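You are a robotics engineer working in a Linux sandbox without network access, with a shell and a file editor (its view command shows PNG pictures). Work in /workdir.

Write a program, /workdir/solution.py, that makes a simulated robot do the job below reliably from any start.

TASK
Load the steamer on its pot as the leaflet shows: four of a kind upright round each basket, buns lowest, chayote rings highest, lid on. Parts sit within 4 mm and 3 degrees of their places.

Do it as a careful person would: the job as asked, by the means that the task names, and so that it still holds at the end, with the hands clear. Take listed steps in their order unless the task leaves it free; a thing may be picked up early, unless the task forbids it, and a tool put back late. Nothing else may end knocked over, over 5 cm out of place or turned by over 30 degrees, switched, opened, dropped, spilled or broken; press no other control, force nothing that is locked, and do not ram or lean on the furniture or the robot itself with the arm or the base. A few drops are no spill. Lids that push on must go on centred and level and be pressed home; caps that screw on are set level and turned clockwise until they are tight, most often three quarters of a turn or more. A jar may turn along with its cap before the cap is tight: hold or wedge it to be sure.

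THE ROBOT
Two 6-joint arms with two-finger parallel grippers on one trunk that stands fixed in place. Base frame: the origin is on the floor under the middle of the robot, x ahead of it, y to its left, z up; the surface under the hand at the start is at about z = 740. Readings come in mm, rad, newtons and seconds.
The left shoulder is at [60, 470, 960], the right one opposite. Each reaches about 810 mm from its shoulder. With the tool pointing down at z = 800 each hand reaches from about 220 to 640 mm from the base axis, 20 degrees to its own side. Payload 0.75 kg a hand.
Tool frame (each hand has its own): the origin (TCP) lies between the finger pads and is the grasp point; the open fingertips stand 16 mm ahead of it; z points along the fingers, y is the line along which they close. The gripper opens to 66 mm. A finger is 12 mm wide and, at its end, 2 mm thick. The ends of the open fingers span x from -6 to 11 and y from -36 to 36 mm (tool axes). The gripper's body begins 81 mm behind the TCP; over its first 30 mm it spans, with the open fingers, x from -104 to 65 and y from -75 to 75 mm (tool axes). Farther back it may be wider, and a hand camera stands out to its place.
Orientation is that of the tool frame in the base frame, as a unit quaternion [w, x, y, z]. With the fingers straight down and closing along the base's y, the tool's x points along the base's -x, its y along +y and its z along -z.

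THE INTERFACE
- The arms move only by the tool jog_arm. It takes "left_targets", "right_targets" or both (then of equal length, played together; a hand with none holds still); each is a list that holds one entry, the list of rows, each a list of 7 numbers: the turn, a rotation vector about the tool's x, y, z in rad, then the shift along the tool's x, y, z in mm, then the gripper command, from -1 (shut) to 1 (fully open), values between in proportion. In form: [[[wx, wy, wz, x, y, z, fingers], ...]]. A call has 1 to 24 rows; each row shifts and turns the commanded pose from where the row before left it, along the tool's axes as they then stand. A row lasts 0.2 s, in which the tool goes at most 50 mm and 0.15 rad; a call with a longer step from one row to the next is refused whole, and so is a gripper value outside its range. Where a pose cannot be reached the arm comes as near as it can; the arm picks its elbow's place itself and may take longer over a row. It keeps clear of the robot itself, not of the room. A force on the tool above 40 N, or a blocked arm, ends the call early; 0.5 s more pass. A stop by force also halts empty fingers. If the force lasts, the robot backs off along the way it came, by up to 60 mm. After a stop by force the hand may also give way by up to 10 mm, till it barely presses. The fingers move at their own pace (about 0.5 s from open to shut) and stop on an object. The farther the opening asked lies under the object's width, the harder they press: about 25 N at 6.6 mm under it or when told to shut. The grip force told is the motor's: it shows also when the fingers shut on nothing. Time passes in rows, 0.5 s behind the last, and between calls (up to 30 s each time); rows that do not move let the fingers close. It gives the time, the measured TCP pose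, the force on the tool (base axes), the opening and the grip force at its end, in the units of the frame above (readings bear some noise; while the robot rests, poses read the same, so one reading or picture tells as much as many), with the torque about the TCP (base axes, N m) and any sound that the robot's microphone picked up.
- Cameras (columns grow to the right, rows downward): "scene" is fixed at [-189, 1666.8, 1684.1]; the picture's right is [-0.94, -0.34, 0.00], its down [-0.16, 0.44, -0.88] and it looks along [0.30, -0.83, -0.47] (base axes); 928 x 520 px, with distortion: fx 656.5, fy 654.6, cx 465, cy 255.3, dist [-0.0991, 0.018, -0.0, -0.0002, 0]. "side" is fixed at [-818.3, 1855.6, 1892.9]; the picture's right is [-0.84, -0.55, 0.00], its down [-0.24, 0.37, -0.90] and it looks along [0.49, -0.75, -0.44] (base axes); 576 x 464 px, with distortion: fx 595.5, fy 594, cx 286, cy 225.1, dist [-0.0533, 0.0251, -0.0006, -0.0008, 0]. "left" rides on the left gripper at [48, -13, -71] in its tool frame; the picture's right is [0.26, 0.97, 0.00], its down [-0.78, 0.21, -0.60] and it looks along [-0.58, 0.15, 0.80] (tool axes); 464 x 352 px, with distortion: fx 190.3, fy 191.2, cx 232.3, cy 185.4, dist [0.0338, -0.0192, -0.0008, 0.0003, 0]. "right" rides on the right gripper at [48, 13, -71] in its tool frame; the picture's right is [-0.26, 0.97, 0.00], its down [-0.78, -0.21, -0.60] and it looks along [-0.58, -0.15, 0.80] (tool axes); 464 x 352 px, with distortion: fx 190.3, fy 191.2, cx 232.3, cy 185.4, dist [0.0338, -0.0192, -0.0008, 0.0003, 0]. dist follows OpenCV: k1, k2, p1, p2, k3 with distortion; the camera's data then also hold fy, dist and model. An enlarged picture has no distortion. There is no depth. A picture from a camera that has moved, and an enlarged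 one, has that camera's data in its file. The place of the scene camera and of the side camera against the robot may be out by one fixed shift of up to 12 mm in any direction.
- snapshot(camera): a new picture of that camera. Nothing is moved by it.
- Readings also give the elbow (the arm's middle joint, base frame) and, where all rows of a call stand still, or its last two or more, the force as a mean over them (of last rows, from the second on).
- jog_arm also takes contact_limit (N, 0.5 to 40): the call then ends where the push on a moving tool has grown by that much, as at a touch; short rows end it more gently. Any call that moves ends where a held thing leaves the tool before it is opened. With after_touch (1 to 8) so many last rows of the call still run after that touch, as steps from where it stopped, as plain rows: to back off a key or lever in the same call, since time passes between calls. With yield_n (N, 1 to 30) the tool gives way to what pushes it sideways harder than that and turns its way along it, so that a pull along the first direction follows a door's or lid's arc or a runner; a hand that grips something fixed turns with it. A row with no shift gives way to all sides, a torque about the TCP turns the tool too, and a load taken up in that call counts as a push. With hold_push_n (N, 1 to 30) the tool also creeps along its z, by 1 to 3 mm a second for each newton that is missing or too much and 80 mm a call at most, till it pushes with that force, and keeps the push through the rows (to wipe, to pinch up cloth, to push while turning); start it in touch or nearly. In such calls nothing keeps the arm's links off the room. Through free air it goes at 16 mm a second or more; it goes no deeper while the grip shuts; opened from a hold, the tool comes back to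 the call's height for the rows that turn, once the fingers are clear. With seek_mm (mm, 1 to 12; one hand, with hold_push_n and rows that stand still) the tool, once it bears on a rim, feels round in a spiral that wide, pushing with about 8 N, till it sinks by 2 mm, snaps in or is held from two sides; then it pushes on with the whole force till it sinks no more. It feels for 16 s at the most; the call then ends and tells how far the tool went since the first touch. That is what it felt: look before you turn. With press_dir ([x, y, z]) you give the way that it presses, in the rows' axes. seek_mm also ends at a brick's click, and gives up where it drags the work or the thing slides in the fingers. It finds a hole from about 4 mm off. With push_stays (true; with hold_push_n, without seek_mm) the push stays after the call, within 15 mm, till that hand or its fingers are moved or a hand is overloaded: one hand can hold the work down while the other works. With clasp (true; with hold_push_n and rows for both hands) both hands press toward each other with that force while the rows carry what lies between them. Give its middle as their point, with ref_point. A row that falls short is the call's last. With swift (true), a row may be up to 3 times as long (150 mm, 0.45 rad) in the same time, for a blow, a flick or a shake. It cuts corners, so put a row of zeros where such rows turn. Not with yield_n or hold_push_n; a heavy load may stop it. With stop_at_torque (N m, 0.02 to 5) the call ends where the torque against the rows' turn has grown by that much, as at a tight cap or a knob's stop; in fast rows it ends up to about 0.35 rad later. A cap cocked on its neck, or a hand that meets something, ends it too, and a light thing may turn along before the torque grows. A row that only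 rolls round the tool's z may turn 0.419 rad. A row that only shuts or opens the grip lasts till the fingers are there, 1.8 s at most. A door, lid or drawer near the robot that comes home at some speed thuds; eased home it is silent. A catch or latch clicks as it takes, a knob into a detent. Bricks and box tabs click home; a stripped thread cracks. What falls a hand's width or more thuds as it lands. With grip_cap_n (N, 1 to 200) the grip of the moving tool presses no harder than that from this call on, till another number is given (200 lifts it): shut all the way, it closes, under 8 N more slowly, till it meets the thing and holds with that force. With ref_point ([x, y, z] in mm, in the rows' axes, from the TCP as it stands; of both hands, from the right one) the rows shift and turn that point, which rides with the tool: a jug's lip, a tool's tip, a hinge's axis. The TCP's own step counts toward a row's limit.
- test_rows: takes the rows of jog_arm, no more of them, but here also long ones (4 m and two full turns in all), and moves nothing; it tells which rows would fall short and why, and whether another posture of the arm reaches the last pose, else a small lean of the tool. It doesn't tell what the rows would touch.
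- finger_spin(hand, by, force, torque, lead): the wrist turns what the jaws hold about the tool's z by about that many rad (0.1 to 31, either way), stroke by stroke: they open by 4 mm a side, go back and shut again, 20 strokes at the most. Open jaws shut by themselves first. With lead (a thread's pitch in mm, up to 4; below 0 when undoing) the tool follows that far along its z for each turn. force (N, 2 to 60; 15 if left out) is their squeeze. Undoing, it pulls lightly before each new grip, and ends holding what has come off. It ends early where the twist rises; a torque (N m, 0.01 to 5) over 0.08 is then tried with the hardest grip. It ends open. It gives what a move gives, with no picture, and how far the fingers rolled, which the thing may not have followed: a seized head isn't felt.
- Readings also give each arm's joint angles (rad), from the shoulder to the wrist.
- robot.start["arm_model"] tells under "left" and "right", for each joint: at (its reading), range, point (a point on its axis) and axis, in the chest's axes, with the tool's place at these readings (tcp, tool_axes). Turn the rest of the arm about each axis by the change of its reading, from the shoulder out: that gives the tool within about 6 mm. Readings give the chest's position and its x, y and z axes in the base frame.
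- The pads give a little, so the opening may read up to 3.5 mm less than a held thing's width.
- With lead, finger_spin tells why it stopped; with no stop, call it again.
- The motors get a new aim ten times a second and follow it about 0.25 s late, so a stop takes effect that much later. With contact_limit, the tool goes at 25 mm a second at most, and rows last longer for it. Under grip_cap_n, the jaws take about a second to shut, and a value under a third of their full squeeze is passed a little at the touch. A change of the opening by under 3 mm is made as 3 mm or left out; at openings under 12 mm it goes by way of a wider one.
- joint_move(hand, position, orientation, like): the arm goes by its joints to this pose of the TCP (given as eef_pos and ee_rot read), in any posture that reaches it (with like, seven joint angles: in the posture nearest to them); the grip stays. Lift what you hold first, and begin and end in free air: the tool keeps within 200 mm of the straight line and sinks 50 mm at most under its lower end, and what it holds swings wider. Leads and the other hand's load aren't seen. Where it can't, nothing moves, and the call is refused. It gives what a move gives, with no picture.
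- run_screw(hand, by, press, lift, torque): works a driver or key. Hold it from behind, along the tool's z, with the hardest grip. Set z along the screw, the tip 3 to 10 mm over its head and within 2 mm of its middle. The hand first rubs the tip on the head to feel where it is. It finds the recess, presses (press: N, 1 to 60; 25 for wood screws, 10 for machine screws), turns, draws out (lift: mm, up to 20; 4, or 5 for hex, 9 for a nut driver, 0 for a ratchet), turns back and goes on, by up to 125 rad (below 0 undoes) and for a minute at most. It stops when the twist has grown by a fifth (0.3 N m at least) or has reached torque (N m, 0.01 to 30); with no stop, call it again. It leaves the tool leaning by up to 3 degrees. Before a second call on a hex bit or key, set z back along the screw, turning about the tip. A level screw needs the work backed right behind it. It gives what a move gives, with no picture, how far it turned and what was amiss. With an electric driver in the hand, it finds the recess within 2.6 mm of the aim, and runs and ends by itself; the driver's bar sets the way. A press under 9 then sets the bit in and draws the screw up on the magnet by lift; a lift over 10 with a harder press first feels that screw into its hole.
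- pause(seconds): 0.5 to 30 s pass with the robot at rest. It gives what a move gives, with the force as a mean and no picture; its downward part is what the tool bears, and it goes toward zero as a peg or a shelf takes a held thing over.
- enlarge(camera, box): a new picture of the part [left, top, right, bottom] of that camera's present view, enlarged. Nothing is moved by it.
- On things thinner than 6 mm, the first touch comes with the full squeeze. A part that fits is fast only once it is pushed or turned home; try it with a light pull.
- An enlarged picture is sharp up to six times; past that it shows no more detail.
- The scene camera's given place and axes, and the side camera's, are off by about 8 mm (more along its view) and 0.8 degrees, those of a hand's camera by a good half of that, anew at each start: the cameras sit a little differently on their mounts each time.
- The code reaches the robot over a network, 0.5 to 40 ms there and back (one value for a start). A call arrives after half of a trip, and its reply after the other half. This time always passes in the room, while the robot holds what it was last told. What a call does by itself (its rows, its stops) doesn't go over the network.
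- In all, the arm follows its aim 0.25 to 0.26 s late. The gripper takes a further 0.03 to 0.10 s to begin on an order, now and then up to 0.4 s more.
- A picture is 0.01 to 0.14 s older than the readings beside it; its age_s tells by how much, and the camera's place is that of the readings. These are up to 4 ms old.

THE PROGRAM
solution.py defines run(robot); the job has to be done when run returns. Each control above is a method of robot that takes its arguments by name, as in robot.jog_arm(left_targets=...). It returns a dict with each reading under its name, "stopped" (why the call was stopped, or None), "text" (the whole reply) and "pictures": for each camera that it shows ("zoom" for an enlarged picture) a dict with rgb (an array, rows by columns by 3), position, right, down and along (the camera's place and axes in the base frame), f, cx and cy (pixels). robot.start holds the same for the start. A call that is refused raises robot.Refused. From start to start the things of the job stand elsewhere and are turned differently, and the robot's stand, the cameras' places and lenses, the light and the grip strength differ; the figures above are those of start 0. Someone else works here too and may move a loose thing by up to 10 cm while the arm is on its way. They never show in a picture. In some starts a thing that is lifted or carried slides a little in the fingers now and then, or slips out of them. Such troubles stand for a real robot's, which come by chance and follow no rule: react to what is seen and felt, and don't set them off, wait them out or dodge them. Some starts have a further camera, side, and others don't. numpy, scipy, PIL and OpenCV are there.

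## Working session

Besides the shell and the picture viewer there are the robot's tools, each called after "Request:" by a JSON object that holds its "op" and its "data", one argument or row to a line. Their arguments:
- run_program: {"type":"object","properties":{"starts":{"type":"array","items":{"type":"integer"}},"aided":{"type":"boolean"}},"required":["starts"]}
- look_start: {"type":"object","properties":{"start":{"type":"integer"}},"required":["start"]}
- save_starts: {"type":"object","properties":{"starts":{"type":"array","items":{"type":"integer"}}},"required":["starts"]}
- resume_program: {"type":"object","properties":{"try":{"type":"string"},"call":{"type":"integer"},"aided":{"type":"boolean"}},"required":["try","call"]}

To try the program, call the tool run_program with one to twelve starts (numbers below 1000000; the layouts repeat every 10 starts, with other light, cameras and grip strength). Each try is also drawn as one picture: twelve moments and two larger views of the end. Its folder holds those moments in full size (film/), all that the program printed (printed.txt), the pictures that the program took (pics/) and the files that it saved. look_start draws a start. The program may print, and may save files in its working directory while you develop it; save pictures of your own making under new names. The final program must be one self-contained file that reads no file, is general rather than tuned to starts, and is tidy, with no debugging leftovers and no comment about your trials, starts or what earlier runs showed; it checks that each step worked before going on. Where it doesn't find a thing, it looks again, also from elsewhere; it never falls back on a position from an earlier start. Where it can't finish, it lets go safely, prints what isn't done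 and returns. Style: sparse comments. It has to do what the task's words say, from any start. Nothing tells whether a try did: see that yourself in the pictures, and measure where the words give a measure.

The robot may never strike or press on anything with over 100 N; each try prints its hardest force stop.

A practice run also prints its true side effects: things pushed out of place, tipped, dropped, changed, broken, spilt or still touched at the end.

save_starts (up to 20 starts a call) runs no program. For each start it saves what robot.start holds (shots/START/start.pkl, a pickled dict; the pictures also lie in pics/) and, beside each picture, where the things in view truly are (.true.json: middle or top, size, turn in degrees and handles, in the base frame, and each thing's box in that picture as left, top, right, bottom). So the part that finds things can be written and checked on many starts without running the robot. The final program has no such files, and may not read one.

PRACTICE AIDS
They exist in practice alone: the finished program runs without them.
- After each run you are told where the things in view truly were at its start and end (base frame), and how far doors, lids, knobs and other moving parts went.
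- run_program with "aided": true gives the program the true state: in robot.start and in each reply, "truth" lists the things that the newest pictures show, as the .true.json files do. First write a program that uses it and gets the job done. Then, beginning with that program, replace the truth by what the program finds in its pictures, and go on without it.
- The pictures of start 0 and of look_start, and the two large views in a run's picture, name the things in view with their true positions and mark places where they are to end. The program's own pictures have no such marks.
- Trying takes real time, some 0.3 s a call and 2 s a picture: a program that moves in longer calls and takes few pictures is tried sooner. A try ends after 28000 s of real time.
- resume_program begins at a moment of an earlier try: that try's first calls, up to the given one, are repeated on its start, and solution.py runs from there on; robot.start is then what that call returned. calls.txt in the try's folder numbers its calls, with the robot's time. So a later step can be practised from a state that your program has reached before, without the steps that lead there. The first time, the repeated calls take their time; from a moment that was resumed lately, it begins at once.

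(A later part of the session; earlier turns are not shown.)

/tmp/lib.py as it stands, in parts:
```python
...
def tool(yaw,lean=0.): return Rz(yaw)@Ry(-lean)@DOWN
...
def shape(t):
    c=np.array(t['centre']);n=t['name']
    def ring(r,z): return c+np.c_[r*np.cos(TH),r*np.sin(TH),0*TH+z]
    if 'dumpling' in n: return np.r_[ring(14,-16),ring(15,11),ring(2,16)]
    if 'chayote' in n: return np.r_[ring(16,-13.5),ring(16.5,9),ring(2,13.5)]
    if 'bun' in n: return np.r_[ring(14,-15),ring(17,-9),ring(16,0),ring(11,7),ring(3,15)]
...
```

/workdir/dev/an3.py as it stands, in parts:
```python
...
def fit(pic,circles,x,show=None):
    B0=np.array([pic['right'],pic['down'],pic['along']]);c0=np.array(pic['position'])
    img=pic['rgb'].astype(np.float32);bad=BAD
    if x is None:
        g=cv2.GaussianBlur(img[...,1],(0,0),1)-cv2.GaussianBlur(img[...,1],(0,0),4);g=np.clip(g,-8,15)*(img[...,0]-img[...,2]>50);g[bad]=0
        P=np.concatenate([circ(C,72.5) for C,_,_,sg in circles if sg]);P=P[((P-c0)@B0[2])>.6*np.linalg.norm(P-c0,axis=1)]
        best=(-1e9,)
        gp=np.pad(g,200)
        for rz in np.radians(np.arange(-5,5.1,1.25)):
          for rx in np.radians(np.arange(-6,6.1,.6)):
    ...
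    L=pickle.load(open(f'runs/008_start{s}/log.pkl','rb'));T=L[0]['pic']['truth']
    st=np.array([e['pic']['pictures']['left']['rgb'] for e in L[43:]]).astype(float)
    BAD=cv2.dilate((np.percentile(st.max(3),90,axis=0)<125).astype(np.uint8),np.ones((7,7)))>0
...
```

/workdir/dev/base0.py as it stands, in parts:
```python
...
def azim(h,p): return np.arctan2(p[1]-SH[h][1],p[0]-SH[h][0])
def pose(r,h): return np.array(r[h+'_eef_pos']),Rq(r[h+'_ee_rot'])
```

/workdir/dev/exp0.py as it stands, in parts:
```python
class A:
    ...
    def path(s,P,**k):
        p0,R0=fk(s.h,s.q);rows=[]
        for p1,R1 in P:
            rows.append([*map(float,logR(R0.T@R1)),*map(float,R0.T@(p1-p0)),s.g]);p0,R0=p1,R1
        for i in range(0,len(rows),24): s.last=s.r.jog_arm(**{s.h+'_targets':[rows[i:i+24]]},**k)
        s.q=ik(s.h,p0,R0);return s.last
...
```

View /workdir/v/a.png

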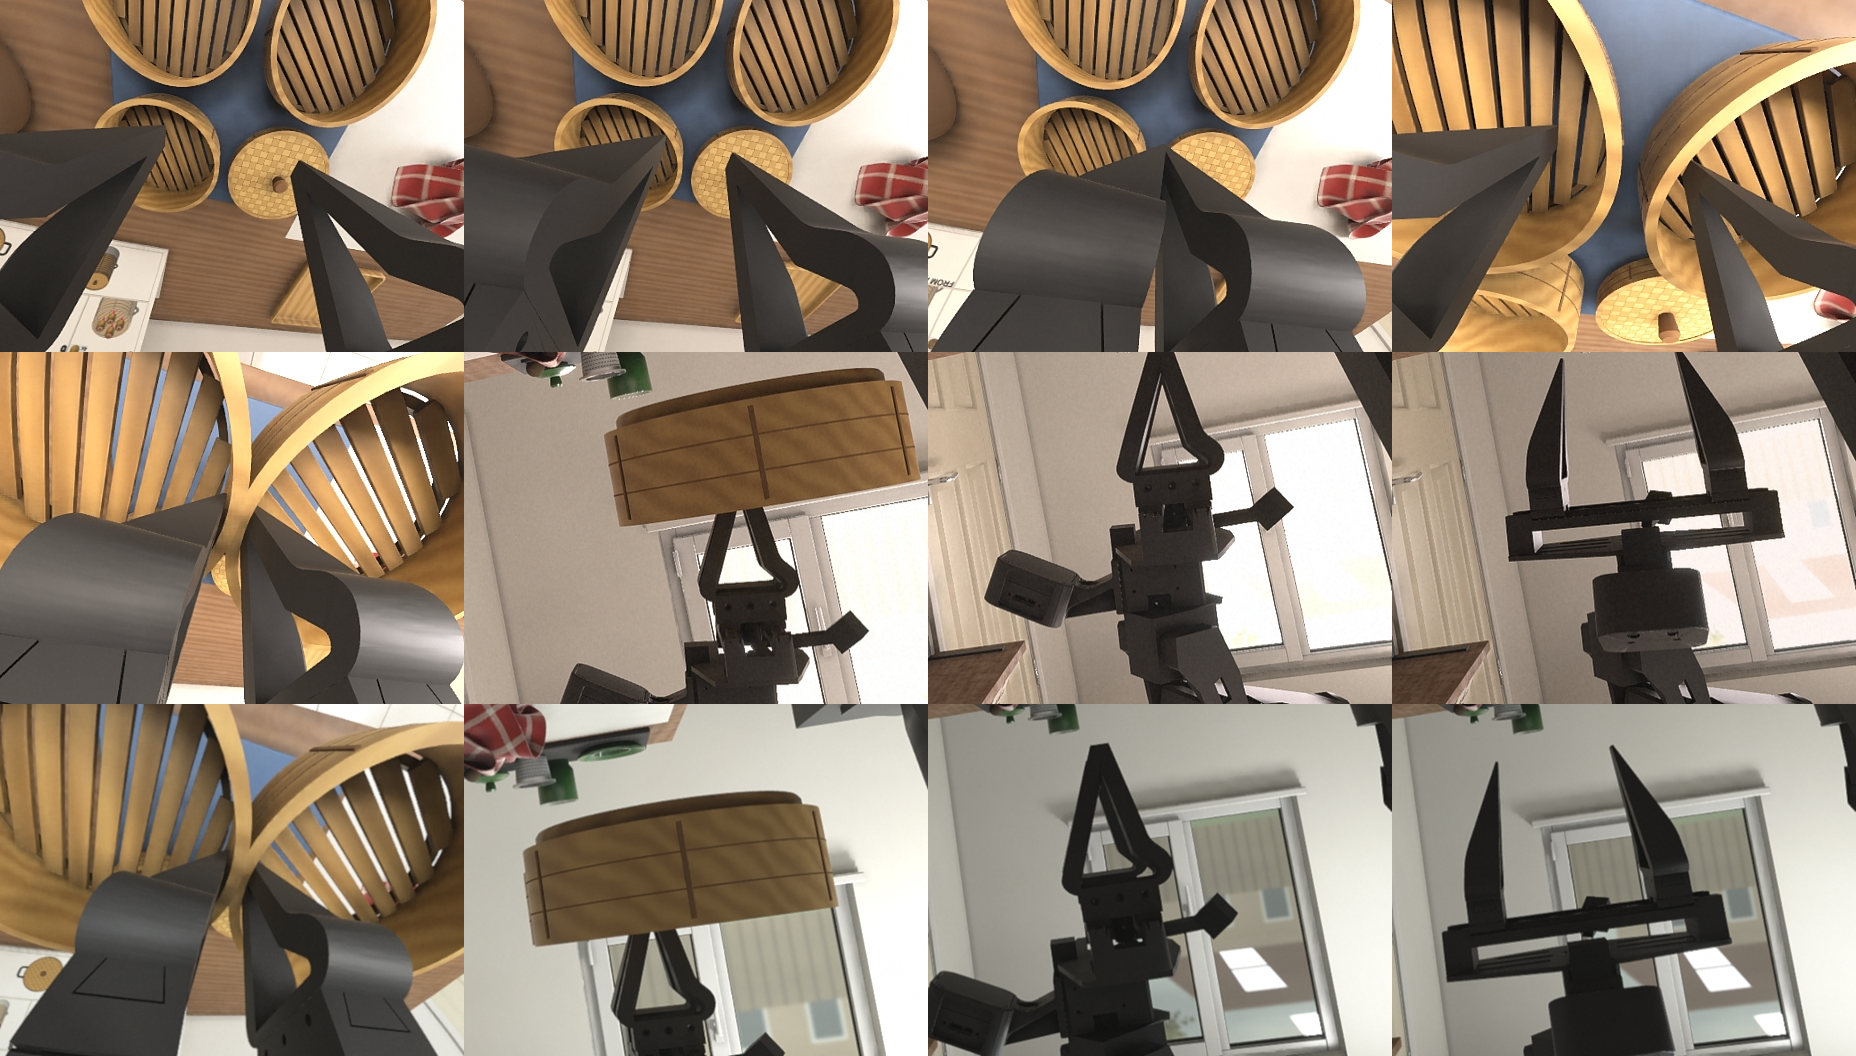

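```bash
mkdir -p /workdir/src && cd /workdir/src && cat > a_geo.py <<'EOF'
"""Load a dim sum steamer: three baskets on the pot, four pieces of food in each, lid on top.

Lengths are in mm and angles in rad. All things are found with the hand cameras.
"""
import itertools
from dataclasses import dataclass, field

import cv2
import numpy as np
from scipy.ndimage import gaussian_filter1d
from scipy.optimize import least_squares
from scipy.signal import fftconvolve
from scipy.spatial.transform import Rotation

TABLE, MAT = 740.0, 750.0
POT_RIM = 810.0
POT_BAND, BASKET_BAND = (77.0, 69.0), (75.0, 70.0)
BASKET_HEIGHT, BASKET_PITCH, BASKET_DEPTH = 56.0, 48.0, 42.0
SLOT_RADIUS = 37.0

SHOULDER = {'left': np.array([60.0, 470.0, 960.0]), 'right': np.array([60.0, -470.0, 960.0])}
UPPER_ARM, FOREARM, HAND = np.array([59.55, 0.0, 300.0]), 300.0, 199.75
ELBOW_STRAIGHT = np.arctan2(UPPER_ARM[0], UPPER_ARM[2])
JOINT_LOW = np.array([-1.9, -1.2, ELBOW_STRAIGHT + 0.28, -1.6, 0.25, -2.85])
JOINT_HIGH = np.array([1.9, 1.13, 2.7, 1.6, 2.08, 2.85])
FINGERTIP = np.array([4.5, 0.0, 16.0])
UP = np.array([0.0, 0.0, 1.0])


class Trouble(Exception):
    """A step could not be done."""


# ---------------------------------------------------------------- geometry

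def norm(v):
    return np.linalg.norm(v, axis=-1)


def unit(v):
    return v / norm(v)[..., None]


def wrap(angle, period=2 * np.pi):
    return (angle + period / 2) % period - period / 2


def heading(angle):
    return np.stack([np.cos(angle), np.sin(angle), np.zeros_like(angle)], -1)


def bearing(v):
    return np.arctan2(v[..., 1], v[..., 0])


def at_height(p, z):
    return np.array([p[0], p[1], z])


def apply(R, v):
    return (R @ np.asarray(v)[..., None])[..., 0]


def turn(vector):
    return Rotation.from_rotvec(vector).as_matrix()


def turn_vector(R):
    return Rotation.from_matrix(R).as_rotvec()


def about(k, angle):
    c, s = np.cos(angle), np.sin(angle)
    R = np.zeros(np.shape(angle) + (3, 3))
    i, j = (k + 1) % 3, (k + 2) % 3
    R[..., k, k], R[..., i, i], R[..., j, j], R[..., j, i], R[..., i, j] = 1, c, c, s, -s
    return R


def tool_axes(yaw, lean=0.0):
    """Fingers down, then leant so that they point toward the heading yaw."""
    return about(2, yaw) @ about(1, np.pi - lean)


def tilt_of(axis):
    return np.arccos(np.clip(axis[2], -1, 1))


def grid(*axes):
    return [a.ravel() for a in np.meshgrid(*axes, indexing='ij')]


def degrees(start, stop, step):
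    return np.radians(np.arange(start, stop + step / 2, step))


def chain(q):
    """TCP, tool axes, elbow and wrist, measured from the shoulder."""
    upper = about(2, q[..., 0]) @ about(1, q[..., 1])
    fore = upper @ about(1, q[..., 2])
    R = fore @ about(2, q[..., 3]) @ about(1, q[..., 4]) @ about(2, q[..., 5])
    elbow = upper @ UPPER_ARM
    wrist = elbow + FOREARM * fore[..., 2]
    return wrist + HAND * R[..., 2], R, elbow, wrist


def solve_chain(p, R):
    """Joint angles for a TCP measured from the shoulder; out of reach, the elbow comes out straight."""
    w = p - HAND * R[..., 2]
    upper = norm(UPPER_ARM)
    bend = np.arccos(np.clip((norm(w) ** 2 - upper ** 2 - FOREARM ** 2) / (2 * upper * FOREARM), -1, 1))
    pan, elbow = bearing(w), bend + ELBOW_STRAIGHT
    lift = (np.arctan2(norm(w[..., :2]), w[..., 2]) - ELBOW_STRAIGHT
            - np.arctan2(FOREARM * np.sin(bend), upper + FOREARM * np.cos(bend)))
    M = np.swapaxes(about(2, pan) @ about(1, lift + elbow), -1, -2) @ R
    return np.stack([pan, lift, elbow, np.arctan2(M[..., 1, 2], M[..., 0, 2]),
                     np.arccos(np.clip(M[..., 2, 2], -1, 1)), np.arctan2(M[..., 2, 1], -M[..., 2, 0])], -1)


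def gravity_torques(q):
    _, R, elbow, wrist = chain(q)
    pitch = heading(q[..., 0] + np.pi / 2)
    fore = (wrist - elbow) / FOREARM
    hand = wrist + R @ np.array([-8.0, 0.0, 90.0])
    levers = [(0.8 * elbow / 2 + 0.7 * (elbow + wrist) / 2 + 0.8 * hand, pitch),
              (0.7 * (wrist - elbow) / 2 + 0.8 * (hand - elbow), pitch),
              (0.8 * (hand - wrist), fore),
              (0.8 * (hand - wrist), unit(np.cross(fore, R[..., 2]) + 1e-9))]
    torques = np.zeros(q.shape)
    for j, (lever, axis) in enumerate(levers, 1):
        torques[..., j] = (np.cross(lever, -UP) * axis).sum(-1) * 0.00981
    return torques


def joint_margin(q):
    return np.minimum(q - JOINT_LOW, JOINT_HIGH - q).min(-1)


def gripper_points(width):
    """Points on the fingers and on the gripper's body, in tool axes."""
    s = np.arange(0.0, 67.0, 3.0)
    inner, outer = width / 2 + 0 * s, width / 2 + 2 + np.minimum(0.47 * s, 29)
    front, back = 9.3 + 0.316 * s, -0.3 - 0.42 * s
    fingers = [np.c_[x, side * y, 16 - s] for side in (-1, 1)
               for x, y in ((front, inner), (front, outer), (back, inner), (back, outer), ((front + back) / 2, outer))]
    boxes = [((-22, 22), np.linspace(-76, 76, 7), (-62, -81, -105)),
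             ((40, 66), (-24, 0, 24), (-60, -85)),
             ((-125, -100, -60), (-36, 0, 36), (-81, -110, -140)),
             ((-35, 35), (-35, 35), (-120, -160, -200, -230))]
    return np.concatenate(fingers), np.concatenate([np.stack(grid(*box), -1) for box in boxes]).astype(float)


class ArmModel:
    """Where the hand and its camera truly are, given the joint readings."""

    # base shift, base tilt, joint offsets, give of joints 1 to 4 per N m, camera shift, camera turn
    SPREAD = np.r_[8, 8, 20, 0.006, 0.006, [0.015] * 3, [0.05] * 3, 0.0015, 0.0015, 0.004, 0.004, [4] * 3, [0.006] * 3]

    def __init__(self, side, mount_at, mount_axes):
        self.shoulder, self.mount_at, self.mount_axes = SHOULDER[side], mount_at, mount_axes
        self.set(np.zeros(len(self.SPREAD)))

    def set(self, errors):
        self.errors = errors
        e = errors * self.SPREAD
        self.base, self.base_axes = self.shoulder + e[:3], turn([e[3], e[4], 0])
        self.offsets, self.give = e[5:11], np.r_[0, e[11:15], 0]
        self.camera_at, self.camera_axes = self.mount_at + e[15:18], turn(e[18:21]) @ self.mount_axes

    def pose(self, q, torques=None):
        p, R = chain(q + self.offsets + self.give * (gravity_torques(q) if torques is None else torques))[:2]
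        return self.base + p @ self.base_axes.T, self.base_axes @ R

    def camera(self, q, torques=None):
        p, R = self.pose(q, torques)
        return p + R @ self.camera_at, R @ self.camera_axes

    def joints(self, p, R):
        q = solve_chain((p - self.base) @ self.base_axes, self.base_axes.T @ R)
        straight = q[..., 2] <= ELBOW_STRAIGHT
        q = q - self.offsets - self.give * gravity_torques(q - self.offsets)
        q[..., 2] = np.where(straight, 0.0, q[..., 2])
        return q

    def joints_of_picture(self, picture):
        R = np.stack([picture['right'], picture['down'], picture['along']], 1) @ self.mount_axes.T
        R = Rotation.from_matrix(R).as_matrix()
        return solve_chain(np.asarray(picture['position']) - R @ self.mount_at - self.shoulder, R)


def read_pose(reply, side):
    w, x, y, z = reply[side + '_ee_rot']
    return np.array(reply[side + '_eef_pos'], float), Rotation.from_quat([x, y, z, w]).as_matrix()


def model_from_start(start, side):
    p, R = read_pose(start, side)
    picture = start['pictures'][side]
    axes = Rotation.from_matrix(np.stack([picture['right'], picture['down'], picture['along']], 1)).as_matrix()
    return ArmModel(side, R.T @ (picture['position'] - p), R.T @ axes)
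EOF
cd /workdir; python3 - <<'EOF'
exec(open('src/a_geo.py').read())
import pickle
np.set_printoptions(precision=3,suppress=True,linewidth=200)
for s in (0,1,2,3):
    st=pickle.load(open(f'shots/{s}/start.pkl','rb'))
    for h in ('left','right'):
        m=model_from_start(st,h);q=m.joints_of_picture(st['pictures'][h]);print(m.mount_at,q,gravity_torques(q), np.abs(m.joints(*m.pose(q))-q).max())
print(tool_axes(0.3,0.2)); print(st['arm_model']['left'])
L=pickle.load(open('runs/007_start0/log.pkl','rb'));print(L[0].keys(),L[0]['r'].keys(),L[0]['pic'].keys(),[e['h'][0] for e in L])
EOF
```

```text
[ 48.004 -13.257 -71.506] [-1.065  0.358  1.097 -0.001  1.709 -1.061] [ 0.     6.377  3.376 -0.054  0.014  0.   ] 1.1102230246251565e-15
[ 48.242  13.575 -69.645] [ 0.867  0.048  1.409 -0.003  1.703  0.863] [0.    4.769 3.39  0.049 0.028 0.   ] 1.1102230246251565e-16
[ 48.408 -13.353 -71.803] [-1.061  0.33   1.126 -0.001  1.71  -1.057] [ 0.     6.237  3.376 -0.054  0.014  0.   ] 2.1575623232461538e-17
[ 48.484  14.039 -69.189] [ 0.88   0.151  1.304 -0.001  1.71   0.874] [0.    5.324 3.386 0.048 0.024 0.   ] 2.220446049250313e-16
[ 48.451 -13.056 -71.602] [-0.933  0.416  1.142  0.001  1.608 -0.929] [ 0.     6.682  3.405 -0.051  0.02   0.   ] 2.220446049250313e-16
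[ 48.373  13.51  -69.434] [0.698 0.087 1.445 0.001 1.632 0.692] [0.    5.008 3.414 0.039 0.032 0.   ] 1.4094628242311558e-18
[ 48.221 -13.45  -71.612] [-0.94   0.458  1.239  0.001  1.469 -0.934] [ 0.     6.847  3.378 -0.05   0.02   0.   ] 2.220446049250313e-16
[ 48.24   13.777 -69.549] [ 0.879  0.137  1.315 -0.003  1.708  0.875] [0.    5.252 3.388 0.05  0.027 0.   ] 2.220446049250313e-16
[[-0.936 -0.296  0.19 ]
 [-0.29   0.955  0.059]
 [-0.199  0.    -0.98 ]]
{'at': [0.93951, 0.45972, 0.0, 1.23639, -0.00035, 1.47166, 0.93393], 'range': [[-3.05433, 3.05433], [-1.81514, 1.22173], [0.0, 0.0], [0.03491, 3.10669], [-3.05433, 3.05433], [-1.8326, 2.19911], [-3.05433, 3.05433]], 'point': [[60.0, 470.0, -48.1], [60.0, 470.0, 0.0], [60.0, 470.0, 0.0], [170.1, 319.4, 242.4], [287.2, 159.3, 217.4], [345.7, 79.2, 204.9], [344.1, 81.4, 100.2]], 'axis': [[0.0, 0.0, -1.0], [0.8073, 0.5901, 0.0], [0.0, 0.0, 0.0], [0.8073, 0.5901, 0.0], [-0.5855, 0.801, 0.125], [0.8073, 0.5901, 0.0003], [0.0152, -0.0213, 0.9997]], 'slides': [False, False, False, False, False, False, False], 'tcp': [342.7, 83.4, 5.2], 'tool_axes': [[-0.9999, 0.0048, 0.0145], [0.0051, 0.9998, 0.0212], [-0.0144, 0.0213, -0.9997]]}
dict_keys(['h', 'qc', 'r', 'j', 'r2', 'pic']) dict_keys(['stopped', 't', 'left_eef_pos', 'left_ee_rot', 'left_ft_force', 'left_torque', 'left_gripper_width', 'left_gripper_force', 'left_joint angles', 'left_elbow', 'right_eef_pos', 'right_ee_rot', 'right_ft_force', 'right_torque', 'right_gripper_width', 'right_gripper_force', 'right_joint angles', 'right_elbow', "right joints allow a turn about the tool's z of", 'chest position', 'chest axes', 'truth', 'pictures']) dict_keys(['stopped', 'taken', 'truth', 'pictures']) ['r', 'r', 'r', 'r', 'r', 'r', 'r', 'r', 'r', 'r', 'r', 'r', 'r', 'r', 'r', 'r', 'r',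 'r', 'r', 'r', 'r', 'r', 'r', 'r', 'r', 'r', 'r', 'r', 'r', 'r', 'r', 'r', 'r', 'r', 'r', 'r', 'r', 'r', 'r', 'r', 'r', 'r', 'r', 'r', 'r', 'r', 'r', 'r', 'r', 'r', 'r', 'r', 'r', 'r', 'r', 'r', 'r', 'r', 'r', 'r', 'r', 'r', 'r', 'r', 'r', 'r', 'l', 'l', 'l', 'l', 'l', 'l', 'l', 'l', 'l', 'l', 'l', 'l', 'l', 'l', 'l', 'l', 'l', 'l', 'l', 'l', 'l', 'l', 'l', 'l', 'l', 'l', 'l', 'l', 'l', 'l', 'l', 'l', 'l', 'l', 'l', 'l', 'l', 'l', 'l', 'l', 'l', 'l', 'l', 'l', 'l', 'l', 'l', 'l', 'l', 'l', 'l', 'l', 'l', 'l', 'l', 'l', 'l', 'l', 'l', 'l', 'l', 'l', 'l', 'l', 'l', 'l']
```

```bash
cd /workdir/src && cat > b_view.py <<'EOF'


# ---------------------------------------------------------------- pictures

def sample(image, pixels):
    shape = pixels.shape[:-1]
    u = np.nan_to_num(pixels).clip(-9e3, 9e3).astype(np.float32).reshape(shape[0], -1, 2)
    values = cv2.remap(image, u[..., 0], u[..., 1], cv2.INTER_LINEAR, borderMode=cv2.BORDER_CONSTANT)
    return values.reshape(shape + image.shape[2:])


def blur(image, sigma):
    return cv2.GaussianBlur(image.astype(np.float32), (0, 0), sigma)


def circle(centre, radius, count=120, axis=UP):
    across = unit(np.cross([0.0, 1.0, 0.0], axis))
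    angle = np.linspace(0, 2 * np.pi, count, endpoint=False)[:, None]
    return centre + radius * (np.cos(angle) * across + np.sin(angle) * np.cross(axis, across))


class View:
    """An undistorted picture of a hand camera, placed by the arm's model."""

    def __init__(self, model, picture, width):
        self.model, self.width = model, width
        self.q = model.joints_of_picture(picture)
        self.focal = np.array([picture['f'], picture.get('fy', picture['f'])])
        self.middle = np.array([picture['cx'], picture['cy']])
        K = np.array([[self.focal[0], 0, self.middle[0]], [0, self.focal[1], self.middle[1]], [0, 0, 1]])
        self.size = picture['rgb'].shape[1::-1]
        maps = cv2.initUndistortRectifyMap(K, np.array(picture.get('dist', np.zeros(5))), None, K, self.size, cv2.CV_32FC1)
        self.rgb = cv2.remap(picture['rgb'], *maps, cv2.INTER_CUBIC, borderMode=cv2.BORDER_REPLICATE).astype(np.float32)
        self.inside = (maps[0] > 1) & (maps[0] < self.size[0] - 2) & (maps[1] > 1) & (maps[1] < self.size[1] - 2)
        self.hue, self.saturation, self.value = cv2.split(cv2.cvtColor(self.rgb / 255, cv2.COLOR_RGB2HSV))
        self.place()

    def place(self, margin=2.0):
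        self.at, self.axes = self.model.camera(self.q)
        self.tcp, self.tool = self.model.pose(self.q)
        hidden = np.zeros(self.size[::-1], np.uint8)
        s = np.array([-margin, 20, 40, 55, 72])
        for side in (-1, 1):
            points = [np.c_[x, side * y, 16 - s] for x in (9.3 + 0.316 * s + margin, -0.3 - 0.42 * s - margin)
                      for y in (self.width / 2 - margin + 0 * s, self.width / 2 + 2 + margin + np.minimum(0.47 * s, 29))]
            outline = self.project(self.tcp + np.concatenate(points) @ self.tool.T).clip(-3e3, 3e3)
            cv2.fillConvexPoly(hidden, cv2.convexHull(outline.round().astype(np.int32)), 1)
        self.free = (self.inside & (hidden == 0)).astype(np.float32)

    def project(self, points):
        local = (points - self.at) @ self.axes
        return local[..., :2] / np.maximum(local[..., 2:], 1.0) * self.focal + self.middle

    def local_rays(self, pixels):
        flat = (np.asarray(pixels) - self.middle) / self.focal
        return np.concatenate([flat, np.ones_like(flat[..., :1])], -1)

    def rays(self, pixels):
        return self.local_rays(pixels) @ self.axes.T

    def on_plane(self, pixels, z):
        rays = self.rays(pixels)
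        return self.at + rays * ((z - self.at[2]) / np.minimum(rays[..., 2], -1e-3))[..., None]

    def sees(self, points):
        return sample(self.free, self.project(points)) > 0.99

    def plan_view(self, centre, half, step):
        """The level square round a point: its points, their pixels and where they are in sight."""
        offsets = np.arange(-half, half + step / 2, step)
        points = centre + np.stack([*np.meshgrid(offsets, offsets, indexing='ij'), np.zeros((len(offsets),) * 2)], -1)
        pixels = self.project(points)
        steep = self.at[2] - centre[2] > 0.42 * norm(points - self.at)
        return points, pixels, (sample(self.free, pixels) > 0.99) & steep

    def bamboo(self):
        return (self.hue > 27) & (self.hue < 58) & (self.saturation > 0.3) & (self.value > 0.25)


# ---------------------------------------------------------------- rims

@dataclass
class RimSighting:
    view: View
    centre: np.ndarray
    rays: np.ndarray
    radii: np.ndarray
    weights: np.ndarray
    share: float


def rim_edges(view, centre, axis, band, reach):
    """Outer and inner edge of a rim's top face, sought within reach pixels of where they should be."""
    points = [circle(centre, radius, axis=axis) for radius in band]
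    outer, inner = (view.project(p) for p in points)
    along = np.roll(outer, -1, 0) - np.roll(outer, 1, 0)
    normals = unit(along[:, ::-1] * [1, -1] + 1e-9)
    normals *= np.sign(((outer - inner) * normals).sum(1))[:, None]
    seen = view.sees(points[0]) & view.sees(points[1])
    if seen.sum() < 12:
        return None
    outer, inner, normals, points = outer[seen], inner[seen], normals[seen], [p[seen] for p in points]
    steps = np.arange(-reach - 2, reach + 2.01, 0.25)
    slopes = [4 * gaussian_filter1d(sample(view.rgb, edge[:, None] + steps[:, None] * normals[:, None]), 2.5, axis=1, order=1)
              for edge in (outer, inner)]
    strengths = [norm(slope) / 1.7 for slope in slopes]
    if band == BASKET_BAND:
        strengths[1] = np.maximum(slopes[1][..., :2].mean(2), 0)
    both = np.sqrt(strengths[0] * strengths[1]) * (np.abs(steps) <= reach)
    near = np.abs(np.arange(len(steps)) - both.argmax(1)[:, None]) <= 5
    rows, found = np.arange(len(outer)), []
    for strength, edge, radius, point in zip(strengths, (outer, inner), band, points):
        k = np.where(near, strength, -1).argmax(1).clip(1, len(steps) - 2)
        a, b, c = strength[rows, k - 1], strength[rows, k], strength[rows, k + 1]
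        good = (b >= a) & (b >= c) & (b > 2.5)
        pixels = edge + (steps[k] + 0.125 * (a - c) / (a - 2 * b + c - 1e-9))[:, None] * normals
        per_mm = np.abs(((view.project(point + unit(point - centre)) - edge) * normals).sum(1))
        weights = np.minimum(per_mm, 2.0) * np.minimum(b / 10, 1)
        found.append((view.local_rays(pixels[good]), np.full(good.sum(), radius), weights[good], b[good] > 4))
    return [np.concatenate(part) for part in zip(*found)] + [2 * seen.sum()]


def rim_misses(at, rays, centre, axis, radii):
    reach = (centre - at) @ axis / (rays @ axis)
    return norm(at + rays * reach[:, None] - centre) - radii


def tilted(x):
    return np.array([x[0], x[1], np.sqrt(1 - min(x[0] ** 2 + x[1] ** 2, 0.9))])


def fit_rim(views, centre, band, loose=(10, 10, 10, 0.05, 0.05), reaches=(7, 4, 2, 1.5), axis=UP):
    """Middle and axis of a rim near a guess, with what each view shows of it."""
    guess = np.r_[centre, axis[:2]]
    x = guess.copy()
    for reach in reaches:
        found = [(view, rim_edges(view, x[:3], tilted(x[3:]), band, reach)) for view in views]
        found = [(view, *edges) for view, edges in found if edges and len(edges[0]) > 10]
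        if not found:
            return None

        def misses(x):
            return [rim_misses(view.at, rays @ view.axes.T, x[:3], tilted(x[3:]), radii) * weights
                    for view, rays, radii, weights, _, _ in found]

        x = least_squares(lambda x: np.concatenate(misses(x) + [0.5 * (x - guess) / loose]), x, loss='cauchy',
                          f_scale=max(reach / 4, 0.5), x_scale=[1, 1, 1, 0.02, 0.02], max_nfev=15).x
    sightings = []
    for (view, rays, radii, weights, strong, tried), miss in zip(found, misses(x)):
        good = np.abs(miss) < 0.6
        sightings.append(RimSighting(view, x[:3], rays[good], radii[good], weights[good], (good & strong).sum() / tried))
    return x[:3], tilted(x[3:]), sightings


def peaks(score, floor, apart):
    score = score.copy()
    for _ in range(6):
        i, j = np.unravel_index(score.argmax(), score.shape)
        if score[i, j] < floor:
            return
        yield i, j
        score[max(i - apart, 0):i + apart, max(j - apart, 0):j + apart] = -np.inf


def find_rims(view, band, centre, half, unsure):
    """Rims of one kind in a level square; unsure is the camera's possible error of aim."""
    step = 2.0
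    points, pixels, seen = view.plan_view(centre, half, step)
    radius = np.hypot(*np.mgrid[-50:51, -50:51]) * step

    def mean_under(image, kernel, least):
        cover = fftconvolve(seen.astype(np.float32), kernel / kernel.sum(), 'same')
        return fftconvolve(image * seen, kernel / kernel.sum(), 'same') / np.maximum(cover, least)

    sizes = np.arange(-1, 1.01, 0.25) * unsure * 100 if unsure > 0.01 else [0.0]
    if band == BASKET_BAND:
        green = np.log(sample(view.rgb[..., 1], pixels) + 20)
        ridge = np.clip(blur(green, 0.8) - blur(green, 3), -0.04, 0.08) / 0.08 * sample(blur(view.bamboo(), 1), pixels)
        scores = [mean_under(ridge, 1.0 * (np.abs(radius - 72.5 - size) < 2.2), 0.7) for size in sizes]
    else:
        grey = sample(np.clip((0.36 - view.saturation) / 0.12, 0, 1), pixels)
        scores = [mean_under(grey, 1.0 * (np.abs(radius - 70 - size) < 6), 0.7)
                  - 1.5 * mean_under(grey, 1.0 * (np.abs(radius - 86 - size) < 6), 0.3) for size in sizes]
    found = []
    for i, j in peaks(np.max(scores, 0), 0.2, 25):
        scale = 1 + sizes[np.argmax([score[i, j] for score in scores])] / 74
        loose = np.array([10, 10, 5, 0.01, 0.01]) + unsure * np.array([100, 100, 200, 1, 1])
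        fit = fit_rim([view], view.at + (points[i, j] - view.at) / scale, band, loose, (6, 4, 3, 2, 1.5))
        if fit and fit[2][0].share > 0.55 and len(fit[2][0].rays) > 80:
            sighting = fit[2][0]
            sighting.centre = view.on_plane(view.project(fit[0]), centre[2])
            if all(norm(sighting.centre - other.centre) > 100 for other in found):
                found.append(sighting)
    return found
EOF
cat > /workdir/dev/load.py <<'EOF'
import glob,pickle,time,sys,json,os
def _src(upto='z'):
    return ''.join(open(f).read() for f in sorted(glob.glob('/workdir/src/?_*.py')) if os.path.basename(f)[0]<=upto)
exec(compile(_src(),'/tmp/all.py','exec'));open('/tmp/all.py','w').write(_src())
np.set_printoptions(precision=2,suppress=True,linewidth=200)
def sheet(ims,cols=4,name='a',scale=1):
    ims=[np.clip(i,0,255).astype(np.uint8) for i in ims];ims=[i if i.ndim==3 else np.dstack([i]*3) for i in ims]
    H=max(i.shape[0] for i in ims);W=max(i.shape[1] for i in ims)
    ims=[np.pad(i,((0,H-i.shape[0]),(0,W-i.shape[1]),(0,0))) for i in ims]
    while len(ims)%cols: ims.append(ims[0]*0)
    im=np.vstack([np.hstack(ims[i:i+cols]) for i in range(0,len(ims),cols)])
    if scale!=1: im=cv2.resize(im,None,fx=scale,fy=scale,interpolation=cv2.INTER_AREA if scale<1 else cv2.INTER_CUBIC)
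    cv2.imwrite(f'/workdir/v/{name}.png',im[...,::-1])
def dots(im,u,col=(0,255,0),r=0,k=1):
    for p in np.reshape(u,(-1,2)):
        if np.abs(p).max()<5000: cv2.circle(im,(int(round((p[0]+.5)*k-.5)),int(round((p[1]+.5)*k-.5))),r,col,-1)
def start_of(s): return pickle.load(open(f'/workdir/shots/{s}/start.pkl','rb'))
def truth_of(s):
    th={}
    for f in glob.glob(f'/workdir/shots/{s}/pics/*.true.json'):
        for t in json.load(open(f))['things']: th[(t['name'],tuple(t['centre']))]=t
    return list(th.values())
EOF
cd /workdir; cat > /tmp/t1.py <<'EOF'
exec(open('/workdir/dev/load.py').read())
ims=[]
for s in range(20):
    st=start_of(s);T=truth_of(s);m=model_from_start(st,'left');t0=time.time()
    v=View(m,st['pictures']['left'],66);v.place(5)
    im=v.rgb*(.6+.4*v.free[...,None]);im=im.astype(np.uint8);out=[]
    for band,z,nm in((POT_BAND,810,'pot'),(BASKET_BAND,806,'basket')):
        for g in find_rims(v,band,np.array([450,250,z]),450,.08):
            dots(im,g.rays[:,:2]*v.focal+v.middle)
            d=min((norm(g.centre[:2]-t['centre'][:2]) for t in T if nm in t['name']))
            out.append(f'{nm} {d:.0f} {g.share:.2f} {len(g.rays)}')
    print(s,'%.1f'%(time.time()-t0),out);ims.append(im)
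sheet(ims[:16])
EOF
python3 /tmp/t1.py
```

```text
0 0.5 ['pot 24 0.83 143', 'basket 38 0.94 145', 'basket 57 0.78 137']
1 0.5 ['pot 11 0.77 103', 'basket 25 0.91 158', 'basket 43 0.82 140', 'basket 41 0.87 81']
2 0.4 ['pot 16 0.85 185', 'basket 22 0.79 98']
3 0.3 ['pot 19 0.96 231']
4 0.5 ['pot 15 0.85 129']
5 0.4 ['pot 20 1.00 118', 'basket 28 0.62 95', 'basket 27 0.89 91']
6 0.4 ['pot 39 0.74 130', 'basket 42 0.77 106', 'basket 69 0.79 89', 'basket 61 0.84 97']
7 0.4 ['pot 7 0.99 173', 'basket 18 0.92 122']
8 0.4 ['pot 7 0.89 181', 'basket 5 0.85 100']
9 0.4 ['pot 11 0.87 137', 'basket 6 0.80 115']
10 0.4 ['pot 23 0.80 121', 'basket 60 0.56 90']
11 0.5 []
12 0.4 ['pot 8 0.92 210', 'basket 12 0.91 128']
13 0.3 ['pot 19 0.78 188']
14 0.4 ['pot 19 0.87 154', 'basket 36 0.93 117']
15 0.4 ['pot 15 0.90 139']
16 0.5 ['pot 32 0.83 132', 'basket 34 0.73 104', 'basket 52 0.81 103', 'basket 53 0.85 95']
17 0.4 ['pot 18 0.86 183']
18 0.5 ['pot 6 0.95 159', 'basket 5 0.92 105']
19 0.4 ['pot 12 0.78 97', 'basket 8 0.81 99']
```

View /workdir/v/a.png

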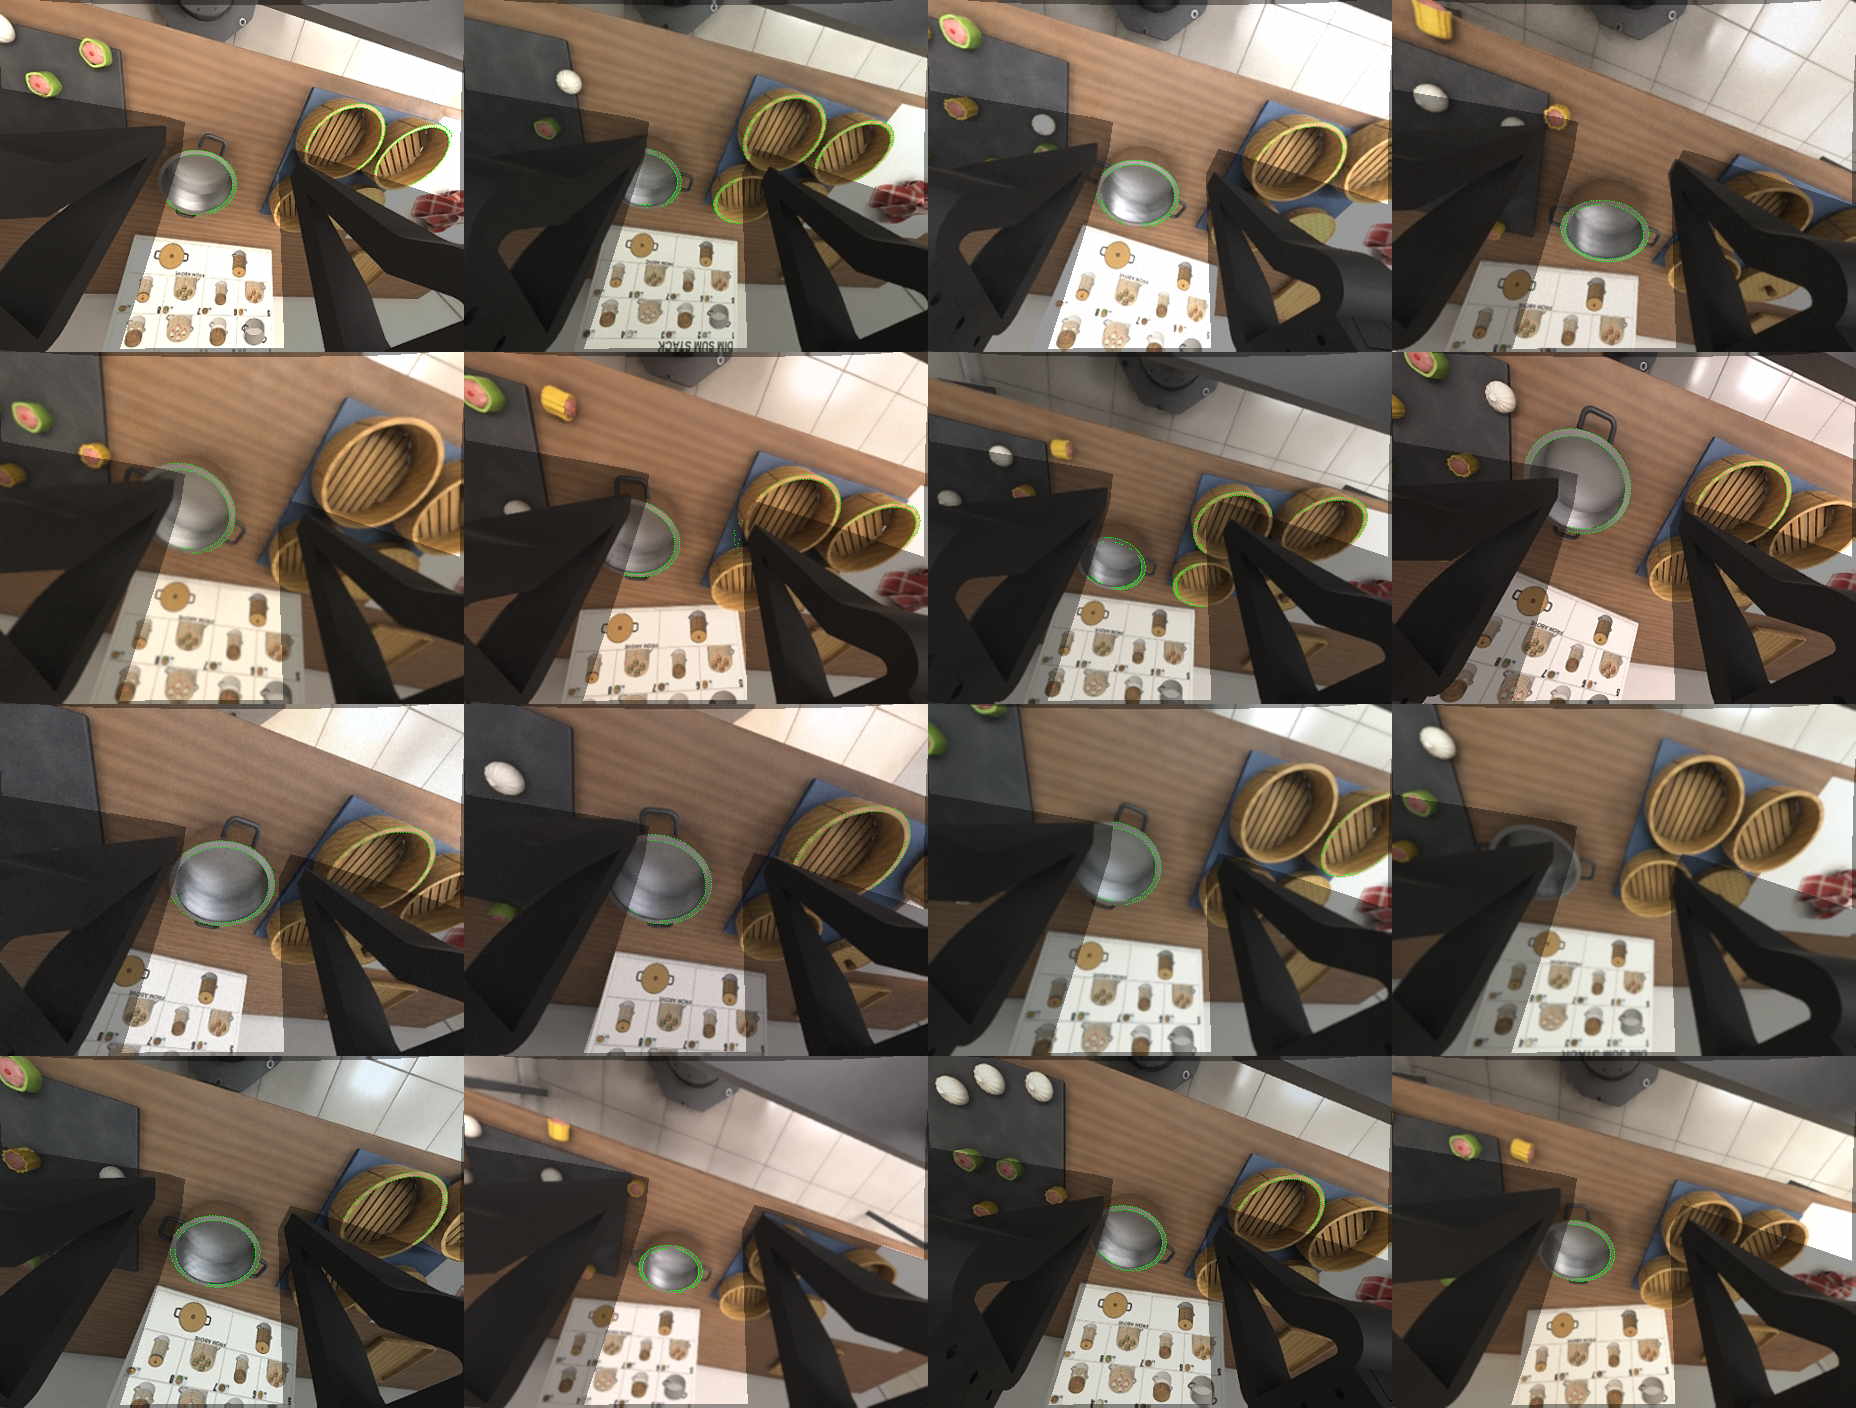

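```bash
cd /workdir; python3 - <<'EOF'
import re
s=open('src/b_view.py').read()
a=s.index("    rows, found = np.arange(len(outer)), []");b=s.index("def rim_misses")
s=s[:a]+'''    rows, shifts, heights = np.arange(len(outer)), [], []
    for strength in strengths:
        k = np.where(near, strength, -1).argmax(1).clip(1, len(steps) - 2)
        a, b, c = strength[rows, k - 1], strength[rows, k], strength[rows, k + 1]
        shifts.append(steps[k] + 0.125 * np.clip((a - c) / (a - 2 * b + c - 1e-9), -4, 4))
        heights.append(b)
    middle = view.project((points[0] + points[1]) / 2) + np.mean(shifts, 0)[:, None] * normals
    per_mm = ((outer - inner) * normals).sum(1) / (band[0] - band[1])
    contrast = np.sqrt(heights[0] * heights[1])
    good = (contrast > 2.5) & (np.min(heights, 0) > 0.8)
    return view.local_rays(middle[good]), (np.minimum(per_mm, 2.0) * np.minimum(contrast / 8, 1))[good], seen.sum()


'''+s[b:]
s=s.replace('"""Outer and inner edge of a rim\'s top face, sought within reach pixels of where they should be."""','"""Rays to the middle of a rim\'s top face, sought within reach pixels of where it should be."""')
s=s.replace("def rim_misses(at, rays, centre, axis, radii):","def rim_misses(at, rays, centre, axis, radius):").replace("- centre) - radii","- centre) - radius")
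s=s.replace("tilted(x[3:]), radii) * weights\n                    for view, rays, radii, weights, _, _ in found]","tilted(x[3:]), np.mean(band)) * weights\n                    for view, rays, weights, _ in found]")
s=s.replace("for (view, rays, radii, weights, strong, tried), miss","for (view, rays, weights, tried), miss").replace("rays[good], radii[good], weights[good], (good & strong).sum() / tried","np.mean(band), rays[good], weights[good], good.sum() / tried")
s=s.replace("    rays: np.ndarray\n    radii: np.ndarray\n","    radius: float\n    rays: np.ndarray\n").replace("len(fit[2][0].rays) > 80","len(fit[2][0].rays) > 45").replace("share > 0.55","share > 0.65")
s=s.replace("<= 5\n","<= 6\n")
open('src/b_view.py','w').write(s)
EOF
sed -i 's/v.place(5)/v.place(3)/' /tmp/t1.py; python3 /tmp/t1.py
cat > /tmp/t2.py <<'EOF'
exec(open('/workdir/dev/load.py').read())
ims=[]
for s in (0,11,24,35):
    L=pickle.load(open(f'runs/007_start{s}/log.pkl','rb'))
    for i in (3,30,45,58): ims.append(L[i]['pic']['pictures']['right']['rgb'])
sheet(ims)
EOF
python3 /tmp/t2.py
```

```text
0 0.6 ['pot 24 0.95 87', 'basket 38 1.00 83', 'basket 58 0.94 95']
1 0.4 ['pot 12 0.84 62', 'basket 26 1.00 93', 'basket 30 0.94 59', 'basket 43 0.95 88']
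2 0.4 ['pot 16 0.94 113', 'basket 18 0.99 68']
3 0.4 ['pot 19 0.97 116']
4 0.4 ['pot 16 0.93 75', 'basket 31 0.99 105']
5 0.5 ['pot 17 0.98 62', 'basket 16 0.98 63', 'basket 22 0.94 59', 'basket 16 0.87 52']
6 0.5 ['pot 41 0.67 63', 'basket 41 0.97 74', 'basket 58 0.96 68', 'basket 57 0.88 60']
7 0.5 ['pot 7 0.99 90', 'basket 16 1.00 71', 'basket 22 0.96 46']
8 0.5 ['pot 8 0.89 97', 'basket 7 0.83 59']
9 0.4 ['pot 12 0.81 66', 'basket 7 0.99 76']
10 0.4 ['pot 23 0.91 68', 'basket 39 0.99 119', 'basket 60 0.91 73']
11 0.5 ['basket 26 0.97 117', 'basket 25 0.87 75', 'basket 42 0.93 112']
12 0.5 ['pot 8 0.93 112', 'basket 12 1.00 77']
13 0.3 ['pot 18 0.73 88']
14 0.4 ['pot 18 0.94 88', 'basket 34 0.99 67']
15 0.4 ['pot 10 0.84 72', 'basket 12 0.97 63', 'basket 12 0.93 66']
16 0.4 ['pot 31 0.72 62', 'basket 33 0.99 76', 'basket 44 0.91 67', 'basket 49 0.86 57']
17 0.4 ['pot 18 0.87 104', 'basket 26 0.97 57']
18 0.5 ['pot 7 0.91 81', 'basket 1 0.97 62']
19 0.4 ['pot 12 0.84 56', 'basket 10 0.96 72', 'basket 16 0.96 51']Traceback (most recent call last):
  File "/tmp/t2.py", line 5, in <module>
    for i in (3,30,45,58): ims.append(L[i]['pic']['pictures']['right']['rgb'])
                                      ~~~~^^^^^^^
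KeyError: 'pic'
```

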